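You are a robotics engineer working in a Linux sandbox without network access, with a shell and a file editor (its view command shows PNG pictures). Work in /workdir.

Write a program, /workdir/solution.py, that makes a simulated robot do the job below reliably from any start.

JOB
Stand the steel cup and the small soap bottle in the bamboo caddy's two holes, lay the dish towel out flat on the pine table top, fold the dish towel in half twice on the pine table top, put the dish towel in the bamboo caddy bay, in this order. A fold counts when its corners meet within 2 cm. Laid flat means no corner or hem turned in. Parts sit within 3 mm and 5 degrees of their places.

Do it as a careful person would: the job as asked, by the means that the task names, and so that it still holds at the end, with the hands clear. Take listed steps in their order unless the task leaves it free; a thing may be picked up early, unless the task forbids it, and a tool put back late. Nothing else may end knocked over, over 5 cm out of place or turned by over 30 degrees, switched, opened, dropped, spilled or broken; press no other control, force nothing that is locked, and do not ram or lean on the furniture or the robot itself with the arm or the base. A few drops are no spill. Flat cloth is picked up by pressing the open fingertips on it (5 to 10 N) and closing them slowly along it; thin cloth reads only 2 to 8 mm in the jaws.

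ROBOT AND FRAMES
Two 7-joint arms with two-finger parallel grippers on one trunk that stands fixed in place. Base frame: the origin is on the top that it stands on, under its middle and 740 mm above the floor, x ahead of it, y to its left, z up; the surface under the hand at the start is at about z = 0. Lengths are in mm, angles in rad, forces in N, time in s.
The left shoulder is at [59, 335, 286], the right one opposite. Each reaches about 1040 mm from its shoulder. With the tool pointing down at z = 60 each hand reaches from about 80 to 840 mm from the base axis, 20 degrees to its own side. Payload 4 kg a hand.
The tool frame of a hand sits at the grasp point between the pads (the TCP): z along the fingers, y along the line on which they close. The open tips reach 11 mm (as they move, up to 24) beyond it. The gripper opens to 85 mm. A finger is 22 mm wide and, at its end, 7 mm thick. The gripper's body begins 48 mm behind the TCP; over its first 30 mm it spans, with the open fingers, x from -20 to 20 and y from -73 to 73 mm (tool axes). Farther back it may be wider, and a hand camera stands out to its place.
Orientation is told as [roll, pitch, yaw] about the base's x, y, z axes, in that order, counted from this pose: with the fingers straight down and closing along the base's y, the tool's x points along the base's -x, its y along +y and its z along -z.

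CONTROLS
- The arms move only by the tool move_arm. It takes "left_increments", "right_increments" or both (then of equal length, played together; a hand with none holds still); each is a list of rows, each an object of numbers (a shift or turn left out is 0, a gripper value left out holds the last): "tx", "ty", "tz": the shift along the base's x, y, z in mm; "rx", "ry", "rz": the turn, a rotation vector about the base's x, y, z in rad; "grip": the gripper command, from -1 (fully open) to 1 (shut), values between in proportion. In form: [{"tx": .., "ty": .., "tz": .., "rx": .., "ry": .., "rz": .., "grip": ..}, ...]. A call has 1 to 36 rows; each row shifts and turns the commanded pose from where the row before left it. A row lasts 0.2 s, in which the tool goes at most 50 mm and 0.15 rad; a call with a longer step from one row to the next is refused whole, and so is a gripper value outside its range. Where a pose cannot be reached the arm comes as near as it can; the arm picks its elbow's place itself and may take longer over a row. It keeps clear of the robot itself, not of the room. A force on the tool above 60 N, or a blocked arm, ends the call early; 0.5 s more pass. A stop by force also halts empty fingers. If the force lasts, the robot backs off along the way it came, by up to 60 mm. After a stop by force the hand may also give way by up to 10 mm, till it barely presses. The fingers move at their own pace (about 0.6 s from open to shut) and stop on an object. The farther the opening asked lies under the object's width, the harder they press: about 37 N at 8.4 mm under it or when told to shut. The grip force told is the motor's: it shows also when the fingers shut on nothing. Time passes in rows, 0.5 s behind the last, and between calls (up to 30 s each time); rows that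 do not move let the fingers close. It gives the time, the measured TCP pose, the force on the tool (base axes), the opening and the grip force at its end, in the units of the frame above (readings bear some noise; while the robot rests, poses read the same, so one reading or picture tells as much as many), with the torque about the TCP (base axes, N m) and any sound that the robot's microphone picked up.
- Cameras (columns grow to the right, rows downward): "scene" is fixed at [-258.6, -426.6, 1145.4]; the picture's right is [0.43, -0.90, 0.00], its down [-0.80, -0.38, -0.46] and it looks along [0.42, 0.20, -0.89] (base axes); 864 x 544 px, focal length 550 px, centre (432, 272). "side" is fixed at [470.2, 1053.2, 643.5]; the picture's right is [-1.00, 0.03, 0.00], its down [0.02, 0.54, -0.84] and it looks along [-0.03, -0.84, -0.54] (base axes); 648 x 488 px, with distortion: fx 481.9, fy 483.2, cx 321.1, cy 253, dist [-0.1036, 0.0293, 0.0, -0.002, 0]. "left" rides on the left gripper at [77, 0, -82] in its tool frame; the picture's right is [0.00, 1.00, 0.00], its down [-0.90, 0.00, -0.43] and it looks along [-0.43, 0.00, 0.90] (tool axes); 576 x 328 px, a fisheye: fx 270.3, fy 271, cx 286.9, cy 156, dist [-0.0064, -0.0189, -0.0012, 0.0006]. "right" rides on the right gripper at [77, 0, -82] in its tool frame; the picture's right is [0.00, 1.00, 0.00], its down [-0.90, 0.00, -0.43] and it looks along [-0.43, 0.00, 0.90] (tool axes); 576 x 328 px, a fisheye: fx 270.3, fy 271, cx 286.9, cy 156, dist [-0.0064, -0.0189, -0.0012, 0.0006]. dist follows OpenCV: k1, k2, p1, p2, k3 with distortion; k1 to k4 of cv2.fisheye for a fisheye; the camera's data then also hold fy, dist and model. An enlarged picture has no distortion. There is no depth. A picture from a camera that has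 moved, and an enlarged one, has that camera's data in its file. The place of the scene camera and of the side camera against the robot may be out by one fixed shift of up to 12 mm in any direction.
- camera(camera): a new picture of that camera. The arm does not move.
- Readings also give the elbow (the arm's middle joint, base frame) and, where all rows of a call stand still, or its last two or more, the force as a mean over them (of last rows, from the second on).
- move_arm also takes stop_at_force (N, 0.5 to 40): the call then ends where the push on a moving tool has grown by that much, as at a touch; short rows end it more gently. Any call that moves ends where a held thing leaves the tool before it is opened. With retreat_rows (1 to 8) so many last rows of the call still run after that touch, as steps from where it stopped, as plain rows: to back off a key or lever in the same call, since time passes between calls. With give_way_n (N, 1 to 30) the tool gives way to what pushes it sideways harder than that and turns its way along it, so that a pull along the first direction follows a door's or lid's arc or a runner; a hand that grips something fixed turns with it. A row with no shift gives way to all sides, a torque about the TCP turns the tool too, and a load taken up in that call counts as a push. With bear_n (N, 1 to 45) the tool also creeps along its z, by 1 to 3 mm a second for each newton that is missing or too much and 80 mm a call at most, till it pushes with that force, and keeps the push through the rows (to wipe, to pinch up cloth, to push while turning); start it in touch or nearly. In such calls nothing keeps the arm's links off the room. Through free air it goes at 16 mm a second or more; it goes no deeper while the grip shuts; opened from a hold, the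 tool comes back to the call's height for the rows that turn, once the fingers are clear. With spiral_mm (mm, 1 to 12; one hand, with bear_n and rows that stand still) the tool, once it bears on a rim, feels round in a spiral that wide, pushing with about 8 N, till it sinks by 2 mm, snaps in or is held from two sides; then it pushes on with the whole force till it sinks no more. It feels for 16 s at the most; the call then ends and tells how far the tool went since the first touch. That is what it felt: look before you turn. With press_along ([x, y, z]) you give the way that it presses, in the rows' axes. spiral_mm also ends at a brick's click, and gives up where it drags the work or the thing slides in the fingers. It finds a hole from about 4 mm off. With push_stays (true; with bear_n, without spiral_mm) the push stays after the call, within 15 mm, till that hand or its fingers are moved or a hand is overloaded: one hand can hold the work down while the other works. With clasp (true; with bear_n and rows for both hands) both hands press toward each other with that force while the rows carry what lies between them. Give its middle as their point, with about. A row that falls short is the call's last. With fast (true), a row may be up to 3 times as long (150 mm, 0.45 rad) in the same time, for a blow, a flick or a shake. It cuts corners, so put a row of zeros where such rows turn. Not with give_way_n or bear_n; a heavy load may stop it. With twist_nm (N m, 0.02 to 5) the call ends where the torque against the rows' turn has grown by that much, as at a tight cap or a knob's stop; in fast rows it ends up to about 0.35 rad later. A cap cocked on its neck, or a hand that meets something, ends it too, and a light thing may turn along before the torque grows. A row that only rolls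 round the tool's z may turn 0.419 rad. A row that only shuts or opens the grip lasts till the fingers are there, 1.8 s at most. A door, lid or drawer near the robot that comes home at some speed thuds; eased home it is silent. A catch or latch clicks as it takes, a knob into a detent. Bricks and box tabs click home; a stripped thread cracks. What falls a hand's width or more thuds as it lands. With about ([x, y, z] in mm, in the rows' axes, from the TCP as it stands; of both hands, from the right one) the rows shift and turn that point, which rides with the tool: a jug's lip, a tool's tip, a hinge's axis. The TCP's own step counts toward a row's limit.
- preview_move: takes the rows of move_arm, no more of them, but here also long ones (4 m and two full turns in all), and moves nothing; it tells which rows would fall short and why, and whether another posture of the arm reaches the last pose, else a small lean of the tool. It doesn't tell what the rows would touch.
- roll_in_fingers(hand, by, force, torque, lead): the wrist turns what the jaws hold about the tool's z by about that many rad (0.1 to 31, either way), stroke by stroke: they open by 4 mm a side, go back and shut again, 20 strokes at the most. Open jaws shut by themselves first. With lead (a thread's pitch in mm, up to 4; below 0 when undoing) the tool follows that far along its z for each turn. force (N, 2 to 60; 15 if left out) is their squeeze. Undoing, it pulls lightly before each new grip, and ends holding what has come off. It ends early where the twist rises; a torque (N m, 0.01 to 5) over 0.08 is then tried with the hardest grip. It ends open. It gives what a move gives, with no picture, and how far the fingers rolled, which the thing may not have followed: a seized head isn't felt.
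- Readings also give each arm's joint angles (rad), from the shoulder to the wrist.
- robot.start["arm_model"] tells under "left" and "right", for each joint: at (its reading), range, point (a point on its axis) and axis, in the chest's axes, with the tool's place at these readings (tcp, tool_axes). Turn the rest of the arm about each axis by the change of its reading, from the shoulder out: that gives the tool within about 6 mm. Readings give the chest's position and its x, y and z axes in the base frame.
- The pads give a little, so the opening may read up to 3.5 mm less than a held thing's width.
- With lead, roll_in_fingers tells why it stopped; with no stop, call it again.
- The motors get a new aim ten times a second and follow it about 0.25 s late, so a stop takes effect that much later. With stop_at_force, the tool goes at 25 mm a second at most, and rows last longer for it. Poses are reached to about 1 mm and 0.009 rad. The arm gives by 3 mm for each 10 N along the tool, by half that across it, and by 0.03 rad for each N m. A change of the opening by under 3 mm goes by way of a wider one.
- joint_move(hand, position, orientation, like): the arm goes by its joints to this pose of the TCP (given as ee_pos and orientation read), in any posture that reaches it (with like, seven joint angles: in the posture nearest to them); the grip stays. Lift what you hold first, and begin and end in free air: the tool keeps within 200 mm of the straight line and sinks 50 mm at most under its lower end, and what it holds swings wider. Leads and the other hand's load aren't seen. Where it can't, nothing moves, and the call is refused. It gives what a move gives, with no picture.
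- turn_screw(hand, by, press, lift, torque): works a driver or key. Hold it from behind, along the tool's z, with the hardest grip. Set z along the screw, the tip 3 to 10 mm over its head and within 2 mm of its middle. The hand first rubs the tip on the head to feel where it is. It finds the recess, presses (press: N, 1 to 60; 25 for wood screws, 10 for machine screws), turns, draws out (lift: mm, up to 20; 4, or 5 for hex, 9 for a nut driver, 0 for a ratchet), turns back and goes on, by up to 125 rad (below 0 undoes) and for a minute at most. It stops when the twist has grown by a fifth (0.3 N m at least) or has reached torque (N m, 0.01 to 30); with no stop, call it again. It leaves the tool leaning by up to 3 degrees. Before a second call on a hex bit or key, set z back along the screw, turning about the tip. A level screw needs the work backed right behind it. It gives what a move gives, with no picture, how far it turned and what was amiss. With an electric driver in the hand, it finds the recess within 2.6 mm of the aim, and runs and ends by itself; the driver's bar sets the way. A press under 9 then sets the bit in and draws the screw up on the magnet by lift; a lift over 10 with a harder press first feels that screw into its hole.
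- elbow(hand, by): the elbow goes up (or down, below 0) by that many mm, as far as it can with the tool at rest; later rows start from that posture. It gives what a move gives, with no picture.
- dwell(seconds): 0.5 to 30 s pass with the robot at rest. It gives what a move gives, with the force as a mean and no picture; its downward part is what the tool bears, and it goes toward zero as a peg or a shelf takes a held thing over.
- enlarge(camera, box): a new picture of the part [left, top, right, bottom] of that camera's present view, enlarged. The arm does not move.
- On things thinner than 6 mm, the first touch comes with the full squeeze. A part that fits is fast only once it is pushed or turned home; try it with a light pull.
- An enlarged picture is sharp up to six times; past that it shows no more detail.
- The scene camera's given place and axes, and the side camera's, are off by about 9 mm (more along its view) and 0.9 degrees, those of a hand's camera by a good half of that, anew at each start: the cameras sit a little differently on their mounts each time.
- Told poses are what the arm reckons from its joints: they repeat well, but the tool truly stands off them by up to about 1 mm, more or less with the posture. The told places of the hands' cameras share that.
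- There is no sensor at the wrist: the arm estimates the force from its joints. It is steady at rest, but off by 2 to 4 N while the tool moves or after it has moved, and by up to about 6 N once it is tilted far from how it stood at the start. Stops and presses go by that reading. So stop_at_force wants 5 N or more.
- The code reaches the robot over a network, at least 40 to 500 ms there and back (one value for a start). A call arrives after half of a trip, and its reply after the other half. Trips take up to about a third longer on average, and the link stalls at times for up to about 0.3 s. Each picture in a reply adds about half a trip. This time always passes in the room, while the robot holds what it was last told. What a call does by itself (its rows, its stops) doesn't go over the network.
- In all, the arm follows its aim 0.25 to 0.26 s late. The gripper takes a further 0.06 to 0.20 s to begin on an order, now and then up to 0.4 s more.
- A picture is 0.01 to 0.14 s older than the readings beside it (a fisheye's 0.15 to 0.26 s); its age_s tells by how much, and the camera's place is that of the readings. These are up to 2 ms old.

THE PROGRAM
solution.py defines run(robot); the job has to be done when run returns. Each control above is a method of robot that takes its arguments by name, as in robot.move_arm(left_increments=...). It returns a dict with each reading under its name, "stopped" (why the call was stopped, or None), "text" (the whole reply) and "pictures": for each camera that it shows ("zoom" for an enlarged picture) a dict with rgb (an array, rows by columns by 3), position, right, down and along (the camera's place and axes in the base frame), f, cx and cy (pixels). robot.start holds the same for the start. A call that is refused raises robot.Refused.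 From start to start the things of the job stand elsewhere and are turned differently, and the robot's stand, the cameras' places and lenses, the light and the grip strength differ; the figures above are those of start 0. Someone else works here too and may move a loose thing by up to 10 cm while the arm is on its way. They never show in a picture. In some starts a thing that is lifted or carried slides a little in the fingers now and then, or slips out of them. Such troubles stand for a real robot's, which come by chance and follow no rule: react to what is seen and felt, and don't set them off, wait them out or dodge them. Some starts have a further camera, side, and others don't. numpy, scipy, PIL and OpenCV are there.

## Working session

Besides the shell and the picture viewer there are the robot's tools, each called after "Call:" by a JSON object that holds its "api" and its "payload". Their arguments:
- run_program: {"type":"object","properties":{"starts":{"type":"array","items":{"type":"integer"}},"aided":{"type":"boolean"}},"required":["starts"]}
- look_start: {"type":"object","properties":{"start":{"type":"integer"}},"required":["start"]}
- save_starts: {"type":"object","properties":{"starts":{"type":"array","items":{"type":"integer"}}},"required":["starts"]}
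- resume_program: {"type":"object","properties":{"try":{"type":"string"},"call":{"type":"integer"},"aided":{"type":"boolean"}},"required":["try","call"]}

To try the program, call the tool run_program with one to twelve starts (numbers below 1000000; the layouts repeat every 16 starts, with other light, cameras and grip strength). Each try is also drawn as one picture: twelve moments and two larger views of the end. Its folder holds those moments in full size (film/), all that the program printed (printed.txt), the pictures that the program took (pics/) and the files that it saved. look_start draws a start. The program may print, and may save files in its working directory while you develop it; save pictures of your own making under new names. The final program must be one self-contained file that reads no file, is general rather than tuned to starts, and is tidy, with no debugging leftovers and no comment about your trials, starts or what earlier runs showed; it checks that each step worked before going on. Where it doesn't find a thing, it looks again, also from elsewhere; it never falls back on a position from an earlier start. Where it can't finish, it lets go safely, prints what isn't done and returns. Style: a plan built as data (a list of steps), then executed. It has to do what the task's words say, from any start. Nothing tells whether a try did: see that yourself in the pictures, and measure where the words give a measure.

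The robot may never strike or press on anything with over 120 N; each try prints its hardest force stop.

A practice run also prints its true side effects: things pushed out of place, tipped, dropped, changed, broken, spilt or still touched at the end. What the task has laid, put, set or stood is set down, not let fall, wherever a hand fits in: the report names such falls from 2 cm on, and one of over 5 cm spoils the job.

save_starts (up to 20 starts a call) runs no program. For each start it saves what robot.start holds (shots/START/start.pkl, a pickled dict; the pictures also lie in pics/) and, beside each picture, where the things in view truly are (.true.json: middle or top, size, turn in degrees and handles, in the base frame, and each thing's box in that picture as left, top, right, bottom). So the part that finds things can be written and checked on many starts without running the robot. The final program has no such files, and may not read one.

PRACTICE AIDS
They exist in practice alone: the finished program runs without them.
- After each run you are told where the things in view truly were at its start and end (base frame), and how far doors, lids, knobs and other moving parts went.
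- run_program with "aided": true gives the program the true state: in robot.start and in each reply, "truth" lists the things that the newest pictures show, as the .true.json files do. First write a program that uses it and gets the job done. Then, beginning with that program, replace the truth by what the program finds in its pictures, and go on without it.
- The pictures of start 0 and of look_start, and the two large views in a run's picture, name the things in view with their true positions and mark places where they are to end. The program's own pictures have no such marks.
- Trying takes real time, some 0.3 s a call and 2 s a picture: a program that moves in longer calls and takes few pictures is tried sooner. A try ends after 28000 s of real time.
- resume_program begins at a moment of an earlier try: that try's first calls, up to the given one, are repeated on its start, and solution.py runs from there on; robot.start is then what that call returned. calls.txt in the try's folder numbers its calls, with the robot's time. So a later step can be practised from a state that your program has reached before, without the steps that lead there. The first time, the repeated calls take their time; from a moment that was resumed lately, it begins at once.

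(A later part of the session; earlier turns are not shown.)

```bash
cd /workdir && cat dev/p8_fold.py
```

```text
# ---------------------------------------------------------------- folding the towel

END_BITE = Bite(50, 58, 3, 1)


def fills(cloth, length, width, slack):
    """Whether the towel's outline is a rectangle of about this size."""
    sides = cloth.box()[1:3]
    return np.abs(np.subtract(sides, (length, width))).max() < slack and cloth.area > 0.85 * length * width


def is_strip(cloth):
    return fills(cloth, TOWEL_LENGTH + 8, TOWEL_WIDTH / 2 + 8, 28)


def is_packet(cloth):
    return fills(cloth, TOWEL_LENGTH / 2 + 8, TOWEL_WIDTH / 2 + 8, 24)


def square_to(a, b, side):
    """The direction square to the line between two corners that points to this side."""
    normal = across(unit(b.p - a.p))
    return normal * np.sign(normal @ side)


def folding(pinch, goal, outward, z, end_lean):
    """Poses that carry a pinched edge over and lay it on an edge that faces `outward`."""
    way, half = unit(goal - pinch.edge), dist(goal, pinch.edge) / 2
    end, top = goal - pinch.bite.depth * outward, 0.88 * (half - pinch.bite.depth)
    marks = ((pinch.middle() + 8 * way, 22, 0), (goal - half * way, top, 0.5), (end - 45 * way, z + 50, 0.9),
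             (end - 14 * way, z + 20, 1), (end, z, 1))
    return [tips_at(xy, height, tipped(pinch.turned(share * outward + (1 - share) * pinch.inward), way, share * end_lean))
            for xy, height, share in marks]


class Folder:
    """Folds the far hem onto the near one, and then the right end onto the left one."""

    def __init__(self, hands):
        self.hands, self.body = hands, hands.body

    def shift_at(self, hand, goal, expected):
        """How far the goal of a fold has slid now that the cloth has been drawn at."""
        hands = self.hands
        seen = hands.cloth.shift_to(Cloth([hands.eyes.picture(hand)], self.body.room), goal, 90, 34)
        watch("mid", hand, seen, expected.round())  # dev
        return expected if seen is None or not seen.any() else seen

    def doubling(self, pinch, lean, way=1, graze=1):
        """Poses that lift a pinched line till the halves hang from it, and draw them out together."""
        line, R = pinch.middle(), pinch.turned(pinch.inward)
        end = np.array([self.hands.home[0] + (265 if way > 0 else 90), line[1]])
        marks = ((240, 160, 0), (240, 145, 0), (130, 105, 0), (60, 62, 0.6), (0, 8, 1)) if graze else ((200, 165, 0), (190, 150, 0), (110, 85, 0), (50, 40, 0.6), (0, 8, 1))
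        return [tips_at(line, z, R) for z in (30, 155)] + [
            tips_at(end - way * back * AHEAD, z, tipped(R, -way * AHEAD, share * lean)) for back, z, share in marks]

    def once_s(self):
        hands, body = self.hands, self.body
        near, far = hands.survey().sides()
        ends = [(a.p + b.p) / 2 for a, b in zip(near, far)]
        inward, bite = across(unit(ends[1] - ends[0])), Bite(V["gap1"] / 2, V["gap1"])

        def ways(hand, end):
            line = end - V["inset1"] * SIDES[hand] * across(inward)
            for pinch, lean in product(pinches(hand, line, inward, bite), V["lean1"]):
                path = self.doubling(pinch, lean)
                yield pinch, path + drawn_out(path[-1], 24)[:1], lean

        hands.park("left")
        plans = {}
        for hand, end in zip(HANDS, ends):
            plans[hand] = hands.plan(hand, ways(hand, end))
            if not plans[hand]:
                raise Trouble("the towel's middle is out of reach")
            hands.set_on(*plans[hand][:2], stripes=True)
        hands.close(*(plan[0] for plan in plans.values()))
        watch("grip1", "left")  # dev
        for way, graze in V["tests"]:
            paths = {hand: self.doubling(pinch, lean * (way > 0), way, graze) for hand, (pinch, _, lean) in plans.items()}
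            if not body.try_moves({hand: [path[1:]] for hand, path in paths.items()}, 2, stride=20, rest=2):
                continue
            watch("hang1", "left")  # dev
            hands.check_holds(HANDS)
            body.move({hand: path[3:] for hand, path in paths.items()}, stride=14, rest=1)
            watch(f"land{'nf'[way > 0]}{graze}", "left")  # dev
        hands.draw_out(HANDS, 24)
        hands.spot = hands.home + [200, 0]

    def once(self):
        hands, body = self.hands, self.body
        near, far = hands.survey().sides()
        inward, outward, bite = square_to(*far, -AHEAD), square_to(*near, -AHEAD), V["bite1"]
        goals = {hand: corner.p + CORNER_INSET * corner.long - V["short1"] * outward for hand, corner in zip(HANDS, near)}
        stroke = (bite.depth + 18) * outward

        def ways(hand, corner):
            for pinch, lean in product(pinches(hand, corner.p + CORNER_INSET * corner.long, inward, bite), (0.0, 0.2)):
                path = folding(pinch, goals[hand], outward, 10, lean)
                yield pinch, [*path, *sweeping(goals[hand] - bite.depth * outward, stroke, V["z1"], path[-1].R, lean)], lean

        hands.park("left")
        plans, shifts = {}, {}
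        for hand, corner in zip(HANDS, far):
            plans[hand] = hands.plan(hand, ways(hand, corner))
            if not plans[hand]:
                raise Trouble("the far hem is out of reach")
            shifts[hand] = hands.set_on(*plans[hand][:2]) - (1 - bite.follow) * bite.gap / 2.4 * inward
        hands.close(*(plan[0] for plan in plans.values()))
        watch("grip1", "left")  # dev

        def paths():
            return {hand: folding(pinch, goals[hand] + shifts[hand], outward, 10, lean) for hand, (pinch, _, lean) in plans.items()}

        body.move({hand: path[:3] for hand, path in paths().items()}, stride=18, rest=2)
        shifts = {hand: self.shift_at(hand, goals[hand], shifts[hand]) for hand in HANDS}
        body.move({hand: path[3:] for hand, path in paths().items()}, stride=14, rest=1)
        watch("land1", "left")  # dev
        hands.release(HANDS, HANDS, stroke, V["z1"])
        hands.spot = hands.home + [TOWEL_WIDTH / 4, 0]

    def crease_strip(self):
        cloth = self.hands.survey()
        middle, _, _, along = cloth.box()
        self.hands.press("left", [cloth.edge_at(middle + k * along, across(along)) - V["pin"] * across(along) for k in (-145, 0, 145)], along)

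    def crease_packet(self):
        cloth = self.hands.survey()
        middle, _, _, along = cloth.box()
        self.hands.press("left", [cloth.edge_at(middle, along) - V["pin"] * along], across(along))

    def twice(self):
        hands, body, hand = self.hands, self.body, "left"
        cloth = hands.survey()
        left, right = zip(*cloth.sides())
        inward, outward = square_to(*right, LEFT), square_to(*left, LEFT)
        edge, goal = (cloth.edge_at(fold.p + V["inset2"] * unit(hems.p - fold.p) - 20 * out, out)
                      for (hems, fold), out in ((right, -inward), (left, outward)))
        hands.park(other_hand(hand), 130)
        plan = hands.plan(hand, ((pinch, folding(pinch, goal, outward, 14, lean), lean)
                                 for lean, pinch in product(V["lean2"], pinches(hand, edge, inward, V["bite2"]))))
        if not plan:
            raise Trouble("the towel's end is out of reach")
        pinch, _, lean = plan
        shift = hands.set_on(*plan[:2])
        hands.close(pinch)
        path = folding(pinch, goal + shift, outward, 14, lean)
        body.move({hand: path[:3]}, stride=16, rest=2)
        goal = goal + self.shift_at(hand, goal, shift)
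        body.move({hand: folding(pinch, goal, outward, 14, lean)[3:]}, stride=14, rest=1)
        watch("land2", hand)  # dev
        hands.release([hand], [hand], (V["bite2"].depth + 18) * outward, V["z2"])
        hands.spot = goal - TOWEL_LENGTH / 4 * outward


# ---------------------------------------------------------------- putting the towel in the bay

SCOOP_SLOPE, SCOOP_GAP, ANCHOR_INSET = 0.6, 40.0, 90.0
INTO_BAY = ((170, 52, SCOOP_SLOPE), (70, 55, 0.7), (0, 45, 0.9), (-52, 28, 1.12))


def sloping(xy, z, heading, inward, slope, gap=0.0):
    """The pose that has the fingers sloping down in a direction, and the lower one's tip over a point."""
    R = tipped(grip_frame(heading), inward, np.pi / 2 - slope)
    return tips_at(xy + gap / 2 * np.sin(slope) * inward, z, R, gap)


class Stower:
    """Takes the folded towel by its last fold and draws it over the caddy's rim, so that its layers trail together."""

    def __init__(self, hands):
        self.hands, self.body, self.site = hands, hands.body, hands.site

    def scooping(self, fold, inward, heading):
        return [sloping(fold + depth * inward, z, heading, inward, SCOOP_SLOPE, SCOOP_GAP)
                for depth, z in ((-25, 70), (-15, 0), (V["scoop"], 0))]

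    def drawing(self, inward, heading, aside):
        """Poses that take the held fold into the bay, and the open fingers out of it."""
        caddy = self.site.caddy
        back = across(toward(caddy.yaw))
        heading += wrap(bearing(back) - bearing(inward))
        poses = [sloping(caddy.place(BAY_MIDDLE + [aside, v]), z, heading, back, slope) for v, z, slope in INTO_BAY]
        return poses + drawn_out(poses[-1], 20)

    def turn_round(self):
        """Turns the folded towel on the table, under the open fingertips, so that its folded side faces the caddy."""
        hands, body, hand = self.hands, self.body, "left"
        middle, _, _, along = hands.survey().box()
        spin, goal = wrap(self.site.caddy.yaw + np.pi - bearing(along)), hands.home + V["goal"]

        def ways():
            for heading in sorted(np.arange(-np.pi, np.pi, np.pi / 4) + bearing(along), key=lambda h: abs(wrap(h + spin / 2))):
                press = [tips_at(middle + k * (goal - middle), 4 * LAYER, grip_frame(heading + k * spin), V["tgap"]) for k in (0, 0.5, 1)]
                yield [press[0].shifted(RISE * UP, FULL_GAP), press[0]], with_rise(press[1:])

        hands.park(other_hand(hand))
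        plan = body.choose(hand, ways(), 12)
        if not plan:
            raise Trouble("the folded towel is out of reach")
        body.reach(hand, *plan)
        turning = densify([plan[0][1], *plan[1][:2]], 8, 0.07)
        hands.touch(hand, plan[0][1].shifted(-4 * LAYER * UP, V["tgap"]))
        note("press", body.force(hand)[2], hands.tips(hand)[2].round(1))  # dev
        body.play({hand: [STILL] * 2 + [{**row_between(a, b), "tz": 0.0} for a, b in zip(turning, turning[1:])]}, bear_n=6)
        note("press", body.force(hand)[2])  # dev
        hands.rise([hand])
        hands.spot = goal

    def anchor(self, hand, place, inward):
        """Holds the towel down with the shut fingers."""
        def ways():
            for tilt, heading in product((0.3, 0.15, 0.45), (0.0, 0.6, -0.6, np.pi)):
                R = tipped(grip_frame(heading), -inward, tilt)
                yield [tips_at(place, 90, R), tips_at(place, 0, R)], ()

        plan = self.body.choose(hand, ways(), 10)
        if not plan:
            raise Trouble("the towel is out of reach")
        self.body.reach(hand, plan[0])
        self.hands.touch(hand, plan[0][1])

    def scoop(self, hand, fold, inward, heading):
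        """Slides the lower finger under the fold and closes the upper one on it."""
        body = self.body
        _, down, under = self.scooping(fold, inward, heading)
        self.hands.touch(hand, down)
        lift = (body.pose(hand).p[2] + 0.8 - down.p[2]) * UP
        body.move({hand: [down.shifted(lift), under.shifted(lift)]}, stride=3, rest=1)
        watch("under", hand)  # dev
        body.move({hand: [sloping(fold + V["scoop"] * inward, 3, heading, inward, SCOOP_SLOPE, gap).shifted(lift, gap)
                          for gap in np.linspace(SCOOP_GAP, 0, 7)[1:]]}, rest=3)
        note("scooped", body.gap(hand))  # dev
        self.hands.check_holds([hand])

    def stow(self):
        hands, body, hand = self.hands, self.body, "right"
        hands.park("left")
        self.site.inspect_caddy()
        cloth = hands.survey()
        middle, _, _, along = cloth.box()
        along = along * np.sign(along @ AHEAD)
        inward = across(along)
        fold = cloth.edge_at(middle + V["aside"] * along, -inward)
        body.target = "caddy"
        hands.park(hand)
        self.anchor("left", fold + V["anchor"] * inward, inward)
        headings = sorted(wrap(bearing(inward) + np.array([-0.5, 0.5]) * np.pi), key=abs)
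        plan = body.choose(hand, ((self.scooping(fold, inward, heading)[:1],
                                   self.scooping(fold, inward, heading)[1:] + self.drawing(inward, heading, aside), heading, aside)
                                  for heading, aside in product(headings, (V["aside"],))), 8)
        if not plan:
            raise Trouble("the towel's fold is out of reach")
        body.reach(hand, *plan[:2])
        self.scoop(hand, fold, inward, plan[2])
        hands.rise(["left"])
        path = self.drawing(inward, *plan[2:])
        body.move({hand: [body.pose(hand).shifted(at(-15 * inward, 20)), *path[:2]]}, stride=12)
        watch("rim", hand)  # dev
        body.move({hand: path[2:-2]}, stride=9, rest=1)
        watch("in", hand)  # dev
        hands.draw_out([hand], 20)
        body.target, hands.spot = None, self.site.caddy.place(BAY_MIDDLE)
```

Call:
{"api": "run_program", "payload": {"starts": [192,193,194,195,196,197,198,200,201,202,204,206], "aided": true}}

```text
start 192: the program ran to its end; ended at 505 s after 232 calls; force stops 0; side effects: none; picture: runs/041_start192/film.png
truly, at the start (base frame, mm): steel brush cup middle [531.0, -520.0, 43.0], turned -88.0 degrees; small soap bottle middle [174.0, -535.0, 59.0], turned -99.0 degrees; dish towel middle [457.0, 392.0, 24.0], its own corners [[326.0, 427.0, 3.0], [436.0, 393.0, 2.0], [599.0, 332.0, 15.0], [430.0, 287.0, 1.0]], 24% lying open; pine table top top [348.0, -25.0, 0.0], turned -90.0 degrees; bamboo caddy bay top [444.0, -345.0, 6.0], turned -90.0 degrees; bamboo caddy middle [408.0, -345.0, 20.0], turned -90.0 degrees
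truly, at the end (base frame, mm): steel brush cup middle [531.0, -520.0, 43.0], turned -88.0 degrees; small soap bottle middle [174.0, -535.0, 59.0], turned -99.0 degrees; dish towel middle [449.0, 17.0, 1.0], its own corners [[625.0, 204.0, 1.0], [353.0, 221.0, 18.0], [274.0, -166.0, 1.0], [564.0, -208.0, 1.0]], 100% lying open; pine table top top [348.0, -25.0, 0.0], turned -90.0 degrees; bamboo caddy bay top [444.0, -345.0, 6.0], turned -90.0 degrees; bamboo caddy middle [408.0, -345.0, 20.0], turned -90.0 degrees

start 193: the program ran to its end; ended at 475 s after 196 calls; force stops 0; side effects: none; picture: runs/041_start193/film.png
truly, at the start (base frame, mm): steel brush cup middle [255.0, -636.0, 43.0], turned -173.0 degrees; small soap bottle middle [391.0, -652.0, 59.0], turned 114.0 degrees; dish towel middle [516.0, 309.0, 19.0], its own corners [[417.0, 399.0, 6.0], [515.0, 321.0, 1.0], [626.0, 209.0, 2.0], [508.0, 268.0, 6.0]], 24% lying open; pine table top top [348.0, -125.0, 0.0], turned -90.0 degrees; bamboo caddy bay top [444.0, -445.0, 6.0], turned -90.0 degrees; bamboo caddy middle [408.0, -445.0, 20.0], turned -90.0 degrees
truly, at the end (base frame, mm): steel brush cup middle [255.0, -636.0, 43.0], turned -173.0 degrees; small soap bottle middle [391.0, -652.0, 59.0], turned 114.0 degrees; dish towel middle [481.0, 7.0, 2.0], its own corners [[579.0, 222.0, 1.0], [337.0, 192.0, 21.0], [347.0, -207.0, 1.0], [603.0, -194.0, 1.0]], 94% lying open; pine table top top [348.0, -125.0, 0.0], turned -90.0 degrees; bamboo caddy bay top [444.0, -445.0, 6.0], turned -90.0 degrees; bamboo caddy middle [408.0, -445.0, 20.0], turned -90.0 degrees

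start 194: the program ran to its end; ended at 479 s after 223 calls; force stops 0; side effects: none; picture: runs/041_start194/film.png
truly, at the start (base frame, mm): steel brush cup middle [405.0, -625.0, 43.0], turned -160.0 degrees; small soap bottle middle [73.0, -646.0, 59.0], turned 32.0 degrees; dish towel middle [489.0, 345.0, 28.0], its own corners [[371.0, 369.0, 2.0], [468.0, 346.0, 1.0], [609.0, 317.0, 2.0], [500.0, 234.0, 1.0]], 20% lying open; pine table top top [348.0, -125.0, 0.0], turned -90.0 degrees; bamboo caddy bay top [444.0, -445.0, 6.0], turned -90.0 degrees; bamboo caddy middle [408.0, -445.0, 20.0], turned -90.0 degrees
truly, at the end (base frame, mm): steel brush cup middle [405.0, -625.0, 43.0], turned -160.0 degrees; small soap bottle middle [73.0, -646.0, 59.0], turned 32.0 degrees; dish towel middle [480.0, 4.0, 1.0], its own corners [[317.0, 195.0, 4.0], [576.0, 215.0, 4.0], [605.0, -198.0, 1.0], [348.0, -205.0, 10.0]], 93% lying open; pine table top top [348.0, -125.0, 0.0], turned -90.0 degrees; bamboo caddy bay top [444.0, -445.0, 6.0], turned -90.0 degrees; bamboo caddy middle [408.0, -445.0, 20.0], turned -90.0 degrees

start 195: the program ran to its end; ended at 452 s after 210 calls; force stops 0; side effects: none; picture: runs/041_start195/film.png
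truly, at the start (base frame, mm): steel brush cup middle [450.0, -506.0, 43.0], turned 35.0 degrees; small soap bottle middle [264.0, -549.0, 59.0], turned -79.0 degrees; dish towel middle [429.0, 356.0, 21.0], its own corners [[301.0, 362.0, 6.0], [411.0, 359.0, 1.0], [559.0, 358.0, 4.0], [456.0, 241.0, 1.0]], 23% lying open; pine table top top [348.0, -25.0, 0.0], turned -90.0 degrees; bamboo caddy bay top [444.0, -345.0, 6.0], turned -90.0 degrees; bamboo caddy middle [408.0, -345.0, 20.0], turned -90.0 degrees
truly, at the end (base frame, mm): steel brush cup middle [448.0, -518.0, 43.0], turned 31.0 degrees; small soap bottle middle [264.0, -549.0, 59.0], turned -79.0 degrees; dish towel middle [447.0, -266.0, 18.0], its own corners [[402.0, -84.0, 1.0], [405.0, -98.0, 20.0], [568.0, -300.0, 7.0], [552.0, -304.0, 15.0]], 39% lying open; pine table top top [348.0, -25.0, 0.0], turned -90.0 degrees; bamboo caddy bay top [444.0, -345.0, 6.0], turned -90.0 degrees; bamboo caddy middle [408.0, -345.0, 20.0], turned -90.0 degrees

start 196: the program ran to its end; ended at 476 s after 189 calls; force stops 0; side effects: none; picture: runs/041_start196/film.png
truly, at the start (base frame, mm): steel brush cup middle [207.0, -421.0, 43.0], turned 118.0 degrees; small soap bottle middle [376.0, -436.0, 59.0], turned 106.0 degrees; dish towel middle [361.0, 504.0, 26.0], its own corners [[234.0, 499.0, 4.0], [341.0, 495.0, 1.0], [491.0, 505.0, 13.0], [338.0, 408.0, 1.0]], 24% lying open; pine table top top [298.0, 75.0, 0.0], turned -90.0 degrees; bamboo caddy bay top [394.0, -245.0, 6.0], turned -90.0 degrees; bamboo caddy middle [358.0, -245.0, 20.0], turned -90.0 degrees
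truly, at the end (base frame, mm): steel brush cup middle [207.0, -421.0, 43.0], turned 118.0 degrees; small soap bottle middle [376.0, -436.0, 59.0], turned 106.0 degrees; dish towel middle [485.0, 117.0, 1.0], its own corners [[326.0, 312.0, 8.0], [616.0, 327.0, 1.0], [637.0, -84.0, 1.0], [342.0, -92.0, 1.0]], 100% lying open; pine table top top [298.0, 75.0, 0.0], turned -90.0 degrees; bamboo caddy bay top [394.0, -245.0, 6.0], turned -90.0 degrees; bamboo caddy middle [358.0, -245.0, 20.0], turned -90.0 degrees

start 197: the program ran to its end; ended at 473 s after 204 calls; force stops 0; side effects: none; picture: runs/041_start197/film.png
truly, at the start (base frame, mm): steel brush cup middle [511.0, -624.0, 43.0], turned -83.0 degrees; small soap bottle middle [326.0, -639.0, 59.0], turned 171.0 degrees; dish towel middle [491.0, 305.0, 20.0], its own corners [[368.0, 355.0, 2.0], [486.0, 304.0, 1.0], [605.0, 238.0, 3.0], [468.0, 216.0, 1.0]], 22% lying open; pine table top top [348.0, -125.0, 0.0], turned -90.0 degrees; bamboo caddy bay top [444.0, -445.0, 6.0], turned -90.0 degrees; bamboo caddy middle [408.0, -445.0, 20.0], turned -90.0 degrees
truly, at the end (base frame, mm): steel brush cup middle [511.0, -624.0, 43.0], turned -83.0 degrees; small soap bottle middle [326.0, -639.0, 59.0], turned 171.0 degrees; dish towel middle [439.0, -11.0, 4.0], its own corners [[616.0, 166.0, 1.0], [326.0, 200.0, 11.0], [291.0, -168.0, 12.0], [488.0, -194.0, 1.0]], 85% lying open; pine table top top [348.0, -125.0, 0.0], turned -90.0 degrees; bamboo caddy bay top [444.0, -445.0, 6.0], turned -90.0 degrees; bamboo caddy middle [408.0, -445.0, 20.0], turned -90.0 degrees

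start 198: the program ran to its end; ended at 482 s after 204 calls; force stops 0; side effects: none; picture: runs/041_start198/film.png
truly, at the start (base frame, mm): steel brush cup middle [312.0, -553.0, 43.0], turned 96.0 degrees; small soap bottle middle [421.0, -520.0, 59.0], turned 16.0 degrees; dish towel middle [428.0, 367.0, 25.0], its own corners [[299.0, 347.0, 6.0], [418.0, 357.0, 1.0], [559.0, 350.0, 2.0], [409.0, 278.0, 1.0]], 23% lying open; pine table top top [348.0, -25.0, 0.0], turned -90.0 degrees; bamboo caddy bay top [444.0, -345.0, 6.0], turned -90.0 degrees; bamboo caddy middle [408.0, -345.0, 20.0], turned -90.0 degrees
truly, at the end (base frame, mm): steel brush cup middle [312.0, -553.0, 43.0], turned 96.0 degrees; small soap bottle middle [421.0, -520.0, 59.0], turned 16.0 degrees; dish towel middle [526.0, 25.0, 2.0], its own corners [[460.0, 235.0, 1.0], [477.0, 216.0, 19.0], [457.0, -184.0, 3.0], [463.0, -183.0, 1.0]], 50% lying open; pine table top top [348.0, -25.0, 0.0], turned -90.0 degrees; bamboo caddy bay top [444.0, -345.0, 6.0], turned -90.0 degrees; bamboo caddy middle [408.0, -345.0, 20.0], turned -90.0 degrees

start 200: the program ran to its end; ended at 373 s after 182 calls; force stops 0; side effects: none; picture: runs/041_start200/film.png
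truly, at the start (base frame, mm): steel brush cup middle [456.0, -514.0, 43.0], turned 96.0 degrees; small soap bottle middle [241.0, -541.0, 59.0], turned -60.0 degrees; dish towel middle [453.0, 336.0, 19.0], its own corners [[319.0, 374.0, 3.0], [437.0, 335.0, 2.0], [588.0, 300.0, 2.0], [407.0, 240.0, 2.0]], 26% lying open; pine table top top [348.0, -25.0, 0.0], turned -90.0 degrees; bamboo caddy bay top [444.0, -345.0, 6.0], turned -90.0 degrees; bamboo caddy middle [408.0, -345.0, 20.0], turned -90.0 degrees
truly, at the end (base frame, mm): steel brush cup middle [456.0, -524.0, 43.0], turned 96.0 degrees; small soap bottle middle [241.0, -541.0, 59.0], turned -60.0 degrees; dish towel middle [456.0, -278.0, 17.0], its own corners [[418.0, -107.0, 12.0], [420.0, -104.0, 12.0], [557.0, -299.0, 7.0], [568.0, -321.0, 7.0]], 38% lying open; pine table top top [348.0, -25.0, 0.0], turned -90.0 degrees; bamboo caddy bay top [445.0, -345.0, 6.0], turned -90.0 degrees; bamboo caddy middle [408.0, -345.0, 20.0], turned -90.0 degrees

start 201: the program ran to its end; ended at 541 s after 239 calls; force stops 0; side effects: none; picture: runs/041_start201/film.png
truly, at the start (base frame, mm): steel brush cup middle [116.0, -709.0, 43.0], turned 132.0 degrees; small soap bottle middle [87.0, -630.0, 59.0], turned -88.0 degrees; dish towel middle [354.0, 263.0, 22.0], its own corners [[267.0, 357.0, 4.0], [348.0, 280.0, 1.0], [461.0, 167.0, 1.0], [325.0, 212.0, 1.0]], 22% lying open; pine table top top [298.0, -175.0, 0.0], turned -90.0 degrees; bamboo caddy bay top [394.0, -495.0, 6.0], turned -90.0 degrees; bamboo caddy middle [358.0, -495.0, 20.0], turned -90.0 degrees
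truly, at the end (base frame, mm): steel brush cup middle [116.0, -709.0, 43.0], turned 132.0 degrees; small soap bottle middle [87.0, -630.0, 59.0], turned -88.0 degrees; dish towel middle [391.0, -483.0, 10.0], its own corners [[491.0, -417.0, 9.0], [488.0, -419.0, 7.0], [484.0, -409.0, 22.0], [493.0, -410.0, 7.0]], 26% lying open; pine table top top [298.0, -175.0, 0.0], turned -90.0 degrees; bamboo caddy bay top [395.0, -495.0, 6.0], turned -90.0 degrees; bamboo caddy middle [358.0, -495.0, 20.0], turned -90.0 degrees

start 202: the program ran to its end; ended at 491 s after 206 calls; force stops 0; side effects: none; picture: runs/041_start202/film.png
truly, at the start (base frame, mm): steel brush cup middle [411.0, -551.0, 43.0], turned -179.0 degrees; small soap bottle middle [249.0, -564.0, 59.0], turned -72.0 degrees; dish towel middle [500.0, 409.0, 20.0], its own corners [[367.0, 424.0, 4.0], [493.0, 410.0, 2.0], [641.0, 384.0, 4.0], [450.0, 324.0, 2.0]], 26% lying open; pine table top top [348.0, -25.0, 0.0], turned -90.0 degrees; bamboo caddy bay top [444.0, -345.0, 6.0], turned -90.0 degrees; bamboo caddy middle [408.0, -345.0, 20.0], turned -90.0 degrees
truly, at the end (base frame, mm): steel brush cup middle [411.0, -551.0, 43.0], turned -179.0 degrees; small soap bottle middle [249.0, -564.0, 59.0], turned -72.0 degrees; dish towel middle [472.0, 24.0, 1.0], its own corners [[617.0, 236.0, 5.0], [338.0, 211.0, 21.0], [326.0, -185.0, 7.0], [619.0, -177.0, 1.0]], 99% lying open; pine table top top [348.0, -25.0, 0.0], turned -90.0 degrees; bamboo caddy bay top [444.0, -345.0, 6.0], turned -90.0 degrees; bamboo caddy middle [408.0, -345.0, 20.0], turned -90.0 degrees

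start 204: the program ran to its end; ended at 507 s after 228 calls; force stops 0; side effects: none; picture: runs/041_start204/film.png
truly, at the start (base frame, mm): steel brush cup middle [400.0, -443.0, 43.0], turned -71.0 degrees; small soap bottle middle [196.0, -406.0, 59.0], turned 54.0 degrees; dish towel middle [541.0, 448.0, 26.0], its own corners [[407.0, 469.0, 5.0], [528.0, 453.0, 1.0], [681.0, 418.0, 2.0], [549.0, 363.0, 1.0]], 21% lying open; pine table top top [348.0, 75.0, 0.0], turned -90.0 degrees; bamboo caddy bay top [444.0, -245.0, 6.0], turned -90.0 degrees; bamboo caddy middle [408.0, -245.0, 20.0], turned -90.0 degrees
truly, at the end (base frame, mm): steel brush cup middle [400.0, -443.0, 43.0], turned -71.0 degrees; small soap bottle middle [196.0, -406.0, 59.0], turned 54.0 degrees; dish towel middle [426.0, 133.0, 2.0], its own corners [[531.0, 355.0, 14.0], [320.0, 319.0, 3.0], [327.0, -85.0, 24.0], [592.0, -51.0, 1.0]], 88% lying open; pine table top top [348.0, 75.0, 0.0], turned -90.0 degrees; bamboo caddy bay top [444.0, -245.0, 6.0], turned -90.0 degrees; bamboo caddy middle [408.0, -245.0, 20.0], turned -90.0 degrees

start 206: the program ran to its end; ended at 475 s after 222 calls; force stops 0; side effects: none; picture: runs/041_start206/film.png
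truly, at the start (base frame, mm): steel brush cup middle [190.0, -455.0, 43.0], turned -100.0 degrees; small soap bottle middle [418.0, -464.0, 59.0], turned -103.0 degrees; dish towel middle [415.0, 440.0, 26.0], its own corners [[283.0, 442.0, 3.0], [406.0, 467.0, 1.0], [548.0, 437.0, 4.0], [418.0, 376.0, 4.0]], 20% lying open; pine table top top [348.0, 25.0, 0.0], turned -90.0 degrees; bamboo caddy bay top [444.0, -295.0, 6.0], turned -90.0 degrees; bamboo caddy middle [408.0, -295.0, 20.0], turned -90.0 degrees
truly, at the end (base frame, mm): steel brush cup middle [190.0, -455.0, 43.0], turned -100.0 degrees; small soap bottle middle [418.0, -464.0, 59.0], turned -103.0 degrees; dish towel middle [475.0, 72.0, 1.0], its own corners [[326.0, 280.0, 5.0], [617.0, 264.0, 1.0], [621.0, -137.0, 3.0], [326.0, -134.0, 8.0]], 99% lying open; pine table top top [348.0, 25.0, 0.0], turned -90.0 degrees; bamboo caddy bay top [444.0, -295.0, 6.0], turned -90.0 degrees; bamboo caddy middle [408.0, -295.0, 20.0], turned -90.0 degrees
```

```bash
cd /workdir && cat dev/p7_towel.py
```

```text
# ---------------------------------------------------------------- holding cloth

CORNER_INSET, RISE, LAYER = 38.0, 70.0, 2.0
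SWEEP_GAP, SWEEP_LENGTH = 48.0, 62.0


def tips_at(xy, z, R, gap=0.0):
    """The pose that has the fingertips over a point, with their lowest edge at the height z."""
    tilt = 8 * abs(R[2, 0]) + (gap / 2 + 5) * abs(R[2, 1])
    return Pose(at(xy, z + tilt) - tip_reach(gap) * R[:, 2], R, gap)


def levelled(R):
    """The upright frame nearest to this one."""
    axis = np.cross(R[:, 2], -UP)
    return turn(unit(axis) * np.arccos(np.clip(-R[2, 2], -1, 1))) @ R


def with_rise(poses):
    return [*poses, poses[-1].shifted(RISE * UP, FULL_GAP)]


def drawn_out(pose, gap):
    out = pose.shifted(-45 * pose.R[:, 2], gap)
    return [out, out.shifted(35 * UP, FULL_GAP)]


def sweeping(xy, way, z, R, lean):
    """Poses in which the hinder one of the open fingers strokes a turned-back hem out along `way`."""
    return [tips_at(xy, z, R, SWEEP_GAP), tips_at(xy + way, z, tipped(R, way, lean), SWEEP_GAP)]


@dataclass(frozen=True)
class Bite:
    """How far inside an edge the inner finger comes down, and how wide the fingers stand.

    The outer finger stands lower by `step`; the hand follows it by the share `follow` of its closing.
    """
    depth: float
    gap: float
    step: float = 0.0
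    follow: float = 0.0


HEM_BITE, TOP_BITE = Bite(42, 48), Bite(52, 44)


@dataclass
class Pinch:
    """A hold across an edge or a line of the cloth."""
    hand: str
    edge: np.ndarray
    inward: np.ndarray
    heading: float
    lean: float
    bite: Bite

    def middle(self, gap=0.0):
        bite = self.bite
        return self.edge + (bite.depth - bite.gap / 2 + bite.follow * (bite.gap - gap) / 2) * self.inward

    def closing(self, gap, z=0.0):
        R = tipped(grip_frame(self.heading, self.lean), self.inward, self.bite.step / (max(gap, 14) + 7))
        return tips_at(self.middle(gap), z, R, gap)

    def approach(self):
        down = self.closing(self.bite.gap)
        return [down.shifted(-95 * down.R[:, 2], FULL_GAP), down.shifted(18 * UP, down.gap), down]

    def turned(self, inward):
        """The upright frame in which the held cloth runs from the fingers in this direction."""
        return grip_frame(self.heading + wrap(bearing(inward) - bearing(self.inward)))


def pinches(hand, edge, inward, bite):
    """The ways of pinching an edge at a point, the squarest first."""
    for skew, lean in ((0, 0), (0, 0.25), (0, -0.25), (0, 0.5), (0, -0.5), (0.35, 0.3), (-0.35, 0.3),
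                       (0.35, -0.3), (-0.35, -0.3), (0.35, 0.55), (-0.35, 0.55)):
        angle = bearing(inward) + skew
        for heading in sorted(wrap(angle + np.array([-0.5, 0.5]) * np.pi), key=lambda h: abs(h - 0.3 * SIDES[hand])):
            yield Pinch(hand, edge, toward(angle), heading, lean, bite)


class ClothHands:
    """Looks at the towel, pinches it and lets it go."""

    def __init__(self, site):
        self.site, self.body, self.eyes = site, site.body, site.eyes
        self.spot, self.cloth, self.seen_from = None, None, None
        self.in_doubt = dict.fromkeys(HANDS, False)

    @property
    def home(self):
        """The middle of the near hem of the towel where it is laid out."""
        beside_caddy = self.site.caddy.place(CADDY_HALF * [[1, 1], [1, -1], [-1, 1], [-1, -1]])[:, 1].max()
        return np.array([min(self.body.room.back - TOWEL_WIDTH - 80, 320.0), max(beside_caddy + TOWEL_LENGTH / 2 + 60, 0.0)])

    def park(self, hand, farther=0.0):
        """Takes a hand out of the way, to its own side."""
        body, here, middle = self.body, self.body.pose(hand), self.home[1] + SIDES[hand] * farther
        if SIDES[hand] * (here.p[1] - middle) > 290 and here.p[2] > 150:
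            return
        headings = sorted(HEADINGS, key=lambda h: abs(wrap(h - bearing(here.R[:, 0]))))
        if not body.go_to_any(hand, (Pose(np.array([x, middle + SIDES[hand] * y, 180.0]),
                                          tipped(grip_frame(heading), AHEAD, 0.2), FULL_GAP)
                                     for heading, y, x in product(headings, (310, 360), (460, 400, 520)))):
            raise Trouble(f"the {hand} hand finds no place to wait")

    def rough_spots(self):
        """Places at which to look for the towel, the likeliest first."""
        room = self.body.room
        if self.spot is not None:
            yield self.spot
        cloth = Cloth([View(self.body.robot.camera(camera="scene")["pictures"]["scene"])], room)
        if cloth.area > 1500:
            yield cloth.middle()
        for behind, beside in product((280, 480), (950, 650, 350)):
            yield np.array([room.back - behind, room.right + beside])

    def survey(self, height=410.0):
        """Looks at the towel from above, from more places if it does not show whole, unless it was just looked at."""
        if self.seen_from is self.body.state:
            return self.cloth
        for spot in self.rough_spots():
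            hand, views = "left" if spot[1] > self.home[1] - 170 else "right", []
            self.park(other_hand(hand))
            for _ in range(4):
                views.append(self.eyes.look(hand, spot, height))
                cloth = Cloth(views, self.body.room)
                hidden = cloth.cut_off() if cloth.area > 3000 else []
                if len(hidden) < 4:
                    break
                spot = hidden[np.argmax(np.linalg.norm(hidden - spot, axis=1))]
                spot = spot + 90 * unit(cloth.middle() - spot)
            if cloth.area > 3000:
                self.spot, self.cloth, self.seen_from = cloth.middle(), cloth, self.body.state
                return cloth
        raise Trouble("the towel is not in sight")

    def holds(self, hand):
        return 0.6 < self.body.gap(hand) < 25

    def check_holds(self, hands):
        if not all(self.holds(hand) for hand in hands):
            raise Trouble("the towel is not in the fingers")

    def tips(self, hand):
        here = self.body.pose(hand)
        return here.p + tip_reach(self.body.gap(hand)) * here.R[:, 2]

    def plan(self, hand, ways):
        """Of the ways (pinch, poses after it, ...), the first with room for the arm; None if there is none."""
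        plan = self.body.choose(hand, ((way[0].approach(), with_rise(way[1]), way) for way in ways), enough=12)
        return plan and plan[2]

    def touch(self, hand, down):
        """Lowers the fingertips onto the table or the cloth."""
        self.body.move({hand: [down.shifted(18 * UP, down.gap)]}, stride=30)
        if not self.body.move({hand: [down.shifted(-8 * UP)]}, stride=5, stop_at_force=6):
            raise Trouble("the fingertips met no table")

    def press(self, hand, places, along):
        """Presses the cloth with the open fingertips, which stand in a row along a direction, at place after place."""
        body = self.body

        def ways():
            for lean, heading in product((0.0, 0.25, -0.25), sorted(wrap(bearing(along) + np.array([-0.5, 0.5]) * np.pi), key=abs)):
                poses = [tips_at(place, z, grip_frame(heading, lean), V["pgap"]) for place in places for z in (45, 0)]
                yield [poses[0].shifted(50 * UP, FULL_GAP), poses[0]], with_rise(poses[1:])

        plan = body.choose(hand, ways(), 12)
        if not plan:
            raise Trouble("the fold is out of reach")
        body.reach(hand, *plan)
        for down in plan[1][:-1:2]:
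            body.move({hand: [body.pose(hand).at_height(down.p[2] + 45), down.shifted(45 * UP, down.gap), down.shifted(26 * UP)]})
            body.move({hand: [down.shifted(-8 * UP)]}, stride=5, stop_at_force=V["pforce"])
        self.rise([hand])

    def set_on(self, pinch, later, stripes=False):
        """Sets the open fingers on the place of a pinch after a close look at it; gives how far off it lay."""
        body, hand = self.body, pinch.hand
        body.reach(hand, pinch.approach(), with_rise(later))
        shift = self.cloth.shift_to(Cloth([self.eyes.picture(hand)], body.room), pinch.edge, stripes=stripes)
        note("take", hand, pinch.edge.round(), round(pinch.heading, 1), pinch.lean, shift)  # dev
        self.in_doubt[hand] = shift is None and not self.in_doubt[hand]
        if self.in_doubt[hand]:
            raise Trouble("the towel seems to have moved")
        shift = np.zeros(2) if shift is None else shift
        pinch.edge = pinch.edge + shift
        self.touch(hand, pinch.approach()[-1])
        return shift

    def close(self, *held):
        """Closes the fingers slowly while they bear on the cloth, and lifts them a little."""
        rows = {}
        for pinch in held:
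            poses = [pinch.closing(gap) for gap in np.linspace(pinch.bite.gap, 0, 10)]
            rows[pinch.hand] = [STILL] + [{**row_between(a, b), "tz": 0.0} for a, b in zip(poses, poses[1:])]
        self.body.play(rows, bear_n=7, press_along=[0, 0, -1])
        self.body.play({hand: [{"tz": 6.0}, {"tz": 6.0}, STILL] for hand in rows})
        note("gap", [self.body.gap(hand) for hand in rows])  # dev
        self.check_holds(rows)

    def open(self, hands, gap):
        self.body.play({hand: [{"grip": grip_for(step)} for step in np.linspace(0, gap, 5)[1:]] for hand in hands})

    def release(self, hands, sweepers=(), way=None, z=3.5):
        """Opens the fingers and rises; the hands among `sweepers` first stroke the held edge out."""
        body, places = self.body, {hand: self.tips(hand)[:2] for hand in hands}
        self.open(hands, SWEEP_GAP)
        if sweepers:
            watch("opened", hands[0])  # dev
            body.move_somehow([{hand: [with_rise(sweeping(places[hand], way, z, body.pose(hand).R, lean))
                                       for lean in (0.45, 0.3, 0.15, 0.0)] for hand in sweepers}], 2, stride=8)
        self.rise(hands)

    def draw_out(self, hands, gap):
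        """Opens the fingers a little and draws them off the cloth along their length."""
        self.open(hands, gap)
        self.body.move({hand: drawn_out(self.body.pose(hand), gap) for hand in hands}, stride=10)

    def rise(self, hands):
        body = self.body
        body.move({hand: [body.pose(hand).shifted(35 * UP), body.pose(hand).shifted(RISE * UP, FULL_GAP)]
                   for hand in hands}, stride=25)

    def let_go(self):
        """Sets down whatever the hands still hold, and lifts them clear."""
        body = self.body
        holding = [hand for hand in HANDS if self.holds(hand)]
        if any(self.tips(hand)[2] > 30 for hand in holding):
            def lowered(hand, ahead):
                xy, R = self.tips(hand)[:2], body.pose(hand).R
                if ahead:
                    xy = self.home + [ahead, xy[1] - self.home[1] if len(holding) > 1 else SIDES[hand] * 150]
                return [[tips_at(xy, 8, frame)] for frame in (levelled(R), R)]

            body.move_somehow(({hand: lowered(hand, ahead) for hand in holding} for ahead in (80, 170, 0)), stride=25)
        for hand in sorted(HANDS, key=lambda hand: -body.pose(hand).p[2]):
            here = body.pose(hand)
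            if body.gap(hand) < FULL_GAP - 5 or here.p[2] < 80:
                tops = [here.at_height(max(here.p[2], z)).shifted(at(aside * unit(self.home + [140, 0] - here.p[:2]), 0))
                        for aside, z in product((0, 60), (110, 170))]
                body.move_somehow([{hand: [[Pose(here.p, here.R, gap)] * 3 + [top, Pose(top.p, top.R, FULL_GAP)]
                                           for gap, top in product((max(body.gap(hand), 45), 15), tops)]}])


# ---------------------------------------------------------------- spreading the towel

HANG_HEIGHT, TAUT, PULL = TOWEL_WIDTH + 15, 190.0, 400.0
MOST_ROUNDS, FUSSY_LAYS = 24, 5


def hem_point(cloth, corner):
    """The point of the long hem at which a corner is held."""
    line = corner.p + CORNER_INSET * corner.long + np.arange(-30, 75, 1.5)[:, None] * corner.short
    return line[np.argmax(cloth.grid.read(cloth.cover, line) > 0.5)]


def turns_over(hand, corner):
    """Whether the towel is turned over when this hand lays it out by this corner."""
    return SIDES[hand] * (across(corner.long) @ corner.short) < 0


def flaw(cloth):
    """How far the towel is from lying flat; below 1 no corner or hem is turned in."""
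    sides = cloth.sides()
    corners = [*sides[0], *sides[1]]
    return max((1 - cloth.share) / 0.03,
               (TOWEL_WIDTH - min(dist(a.p, b.p) for a, b in zip(*sides))) / 10,
               (TOWEL_LENGTH - min(dist(a.p, b.p) for a, b in sides)) / 14,
               max(corner.blunt for corner in corners) / 8,
               (0.85 - min(corner.score for corner in corners)) / 0.3)


class Spreader:
    """Lays the towel out flat."""

    def __init__(self, hands):
        self.hands, self.body, self.flips = hands, hands.body, 0

    def lies_flat(self):
        """Whether the towel lies flat at its place; after many lays a corner with a set crease is let pass."""
        cloth = self.hands.survey()
        in_place = dist(cloth.middle(), self.hands.home + [TOWEL_WIDTH / 2, 0]) < 60 and abs(cloth.box()[3][0]) < 0.22
        return in_place and flaw(cloth) < V["fuss"] + 0.3 * np.clip(self.flips - FUSSY_LAYS + 1, 0, 3)

    def spread(self):
        hands, laid, self.flips = self.hands, False, 0
        for _ in range(MOST_ROUNDS):
            cloth = hands.survey()
            watch("spread", cloth)  # dev
            if self.lies_flat():
                return
            if cloth.share > 0.8:
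                hems = cloth.sides()[::-1 if laid else 1]
                self.flips += laid
            else:
                hems = [ends for _, ends in sorted(cloth.hems() if cloth.share > 0.32 else [], key=self.liking)[:-4:-1]]
            bite = TOP_BITE if is_strip(cloth) and self.body.random.random() < 0.8 else HEM_BITE
            try:
                laid = False
                laid = any(self.lay(ends, bite) for ends in (cloth.sides() if bite is TOP_BITE else hems))
                if not laid:
                    self.pull(cloth)
            except Trouble as trouble:
                note("TROUBLE", trouble)  # dev
                hands.let_go()
        raise Trouble("the towel does not lie flat")

    def liking(self, hem):
        """The merit of a hem for laying the towel out; some chance in it keeps a vain try from being repeated."""
        merit, ends = hem
        return merit - 0.4 * sum(turns_over(*pair) for pair in zip(HANDS, ends)) + 0.5 * self.body.random.random()

    def pull(self, cloth):
        """Draws a tip at the side of a heap across the table, which opens the heap."""
        hands, middle, home, outline = self.hands, cloth.middle(), self.hands.home, cloth.outline()
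        chance = self.body.random
        side = "right" if middle[1] > home[1] + 60 else "left"
        way = unit(home + [160, 380 if side == "left" else -200] - middle)
        goal = middle + min(PULL, (middle[1] - home[1] + 200) / abs(way[1]) if side == "right" else np.inf) * way
        length = unit(np.subtract(*max(combinations(outline[::12], 2), key=lambda ends: dist(*ends))))
        aside = unit(2 * np.copysign(1, across(length) @ way) * across(length) + way)
        tips = sorted(cloth.tips(), key=lambda tip: 40 * chance.random() - tip.p @ aside - 60 * tip.score)
        holds = [(hem_point(cloth, tip), tip.short) for tip in tips if (tip.p - middle) @ aside > 15]
        holds.insert(min(len(holds), chance.integers(3)), (outline[np.argmax(outline @ aside)], -aside))
        holds.append((outline[np.argmax(outline @ way)], -way))
        bite = Bite(chance.uniform(42, 52), 54)

        def plans(hand, hold):
            for pinch in pinches(hand, *hold, bite):
                frame = pinch.turned(pinch.inward - way)
                yield pinch, [pinch.closing(0, 40), tips_at((pinch.middle() + goal) / 2, 90, frame),
                              tips_at(goal - 40 * way, 40, frame), tips_at(goal, 8, frame)]

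        for hold, hand in product(holds, (side, other_hand(side))):
            hands.park(other_hand(hand), 170 * (side == "right"))
            plan = hands.plan(hand, plans(hand, hold))
            if plan:
                break
        else:
            raise Trouble("no side of the towel is in reach")
        note("pull", hand, goal.round())  # dev
        hands.set_on(*plan)
        hands.close(plan[0])
        self.body.move({hand: plan[1]}, stride=25)
        hands.release([hand])
        hands.spot = goal - 200 * way

    def laying(self, hand, heading, half, leans):
        """Poses that hang the towel before the wall, draw it toward the robot onto the table and sweep its hem out."""
        end, y = self.hands.home + [HEM_BITE.depth, SIDES[hand] * half]
        far, (high, low, last) = min(end + TOWEL_WIDTH + 60, self.body.room.back - 32), leans
        marks = ((far - 30, HANG_HEIGHT + 10, high), (far, HANG_HEIGHT - 20, high), (end + 50, 25, low + 0.2), (end, 8, low))
        poses = [tips_at((x, y), z, tipped(grip_frame(heading), AHEAD, angle)) for x, z, angle in marks]
        return poses + sweeping(np.array([end, y]), -SWEEP_LENGTH * AHEAD, LAYER, poses[-1].R, last)

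    def layings(self, hand, heading, half):
        for low, last, high in product((0.0, -0.15, -0.3, -0.45), (0.0, 0.2), (1.05, 0.85, 1.2)):
            yield with_rise(self.laying(hand, heading, half, (high, low, last)))

    def plan_hang(self, hand, corner, half, over, bite):
        """A pinch at a corner, the poses after it and the heading at which to hold the hem; None if out of reach."""
        def plans():
            for pinch in pinches(hand, hem_point(self.hands.cloth, corner), corner.short, bite):
                heading = -SIDES[hand] * np.pi / 2 * np.sign(toward(pinch.heading) @ corner.long)
                lifted = tips_at(over + [0, SIDES[hand] * half], HANG_HEIGHT, tipped(grip_frame(heading), AHEAD, 0.9))
                for leans in ((1.05, 0.0, 0.0), (1.05, -0.15, 0.2)):
                    yield pinch, [pinch.closing(0, 50), lifted, *self.laying(hand, heading, 170, leans)], heading

        return self.hands.plan(hand, plans())

    def pinch_hem(self, ends, half, bite):
        """Pinches two tips; gives each hand's plan, or None if the tips are out of reach."""
        hands, cloth = self.hands, self.hands.cloth
        hands.park("left")
        at_wall = np.array([self.body.room.back - 70, hands.home[1]])
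        trailing = np.minimum(2 * cloth.middle() - (ends[0].p + ends[1].p) / 2, [at_wall[0], np.inf])
        for share in (0.9, 0.6, 0.3, 0.0):
            over = at_wall + share * (trailing - at_wall)
            plans = {hand: self.plan_hang(hand, corner, half, over, bite) for hand, corner in zip(HANDS, ends)}
            if all(plans.values()):
                break
        else:
            return None
        hands.set_on(*plans["left"][:2])
        plans["right"] = self.plan_hang("right", ends[1], half, over, bite)
        if not plans["right"]:
            hands.rise(["left"])
            return None
        hands.set_on(*plans["right"][:2])
        hands.close(*(plan[0] for plan in plans.values()))
        return plans

    def lay(self, ends, bite):
        """Lifts the towel by two tips, draws the hem between them taut and lays it out; False if they are out of reach."""
        hands, body = self.hands, self.body
        points = [hem_point(hands.cloth, corner) for corner in ends]
        half = min(dist(*points) / 2 - 12, 155)
        plans = points[0][1] - points[1][1] > 120 and self.pinch_hem(ends, half, bite)
        if not plans:
            return False
        note("lay", [hand for hand, corner in zip(HANDS, ends) if turns_over(hand, corner)], bite.depth)  # dev
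        for lifts in (2, 1):
            ways = {hand: [[*plan[1][:lifts], *way] for way in self.layings(hand, plan[2], half)] for hand, plan in plans.items()}
            if body.try_moves(ways, lifts + 1, stride=30):
                break
        else:
            raise Trouble("the arms have no room to lift the towel")
        body.move({hand: [body.pose(hand).shifted([0, SIDES[hand] * (TAUT - half), 0])] for hand in HANDS},
                  stride=4, stop_at_force=5.5)
        hands.check_holds(HANDS)
        half = (hands.tips("left")[1] - hands.tips("right")[1]) / 2 - 3
        note("taut", round(2 * half + 6))  # dev
        body.move_somehow([{hand: (way[1:] for way in self.layings(hand, plan[2], half)) for hand, plan in plans.items()}],
                          3, stride=20)
        hands.release(HANDS, [hand for hand, corner in zip(HANDS, ends) if turns_over(hand, corner)], -SWEEP_LENGTH * AHEAD)
        hands.spot = hands.home + [TOWEL_WIDTH / 2, 0]
        return True
```

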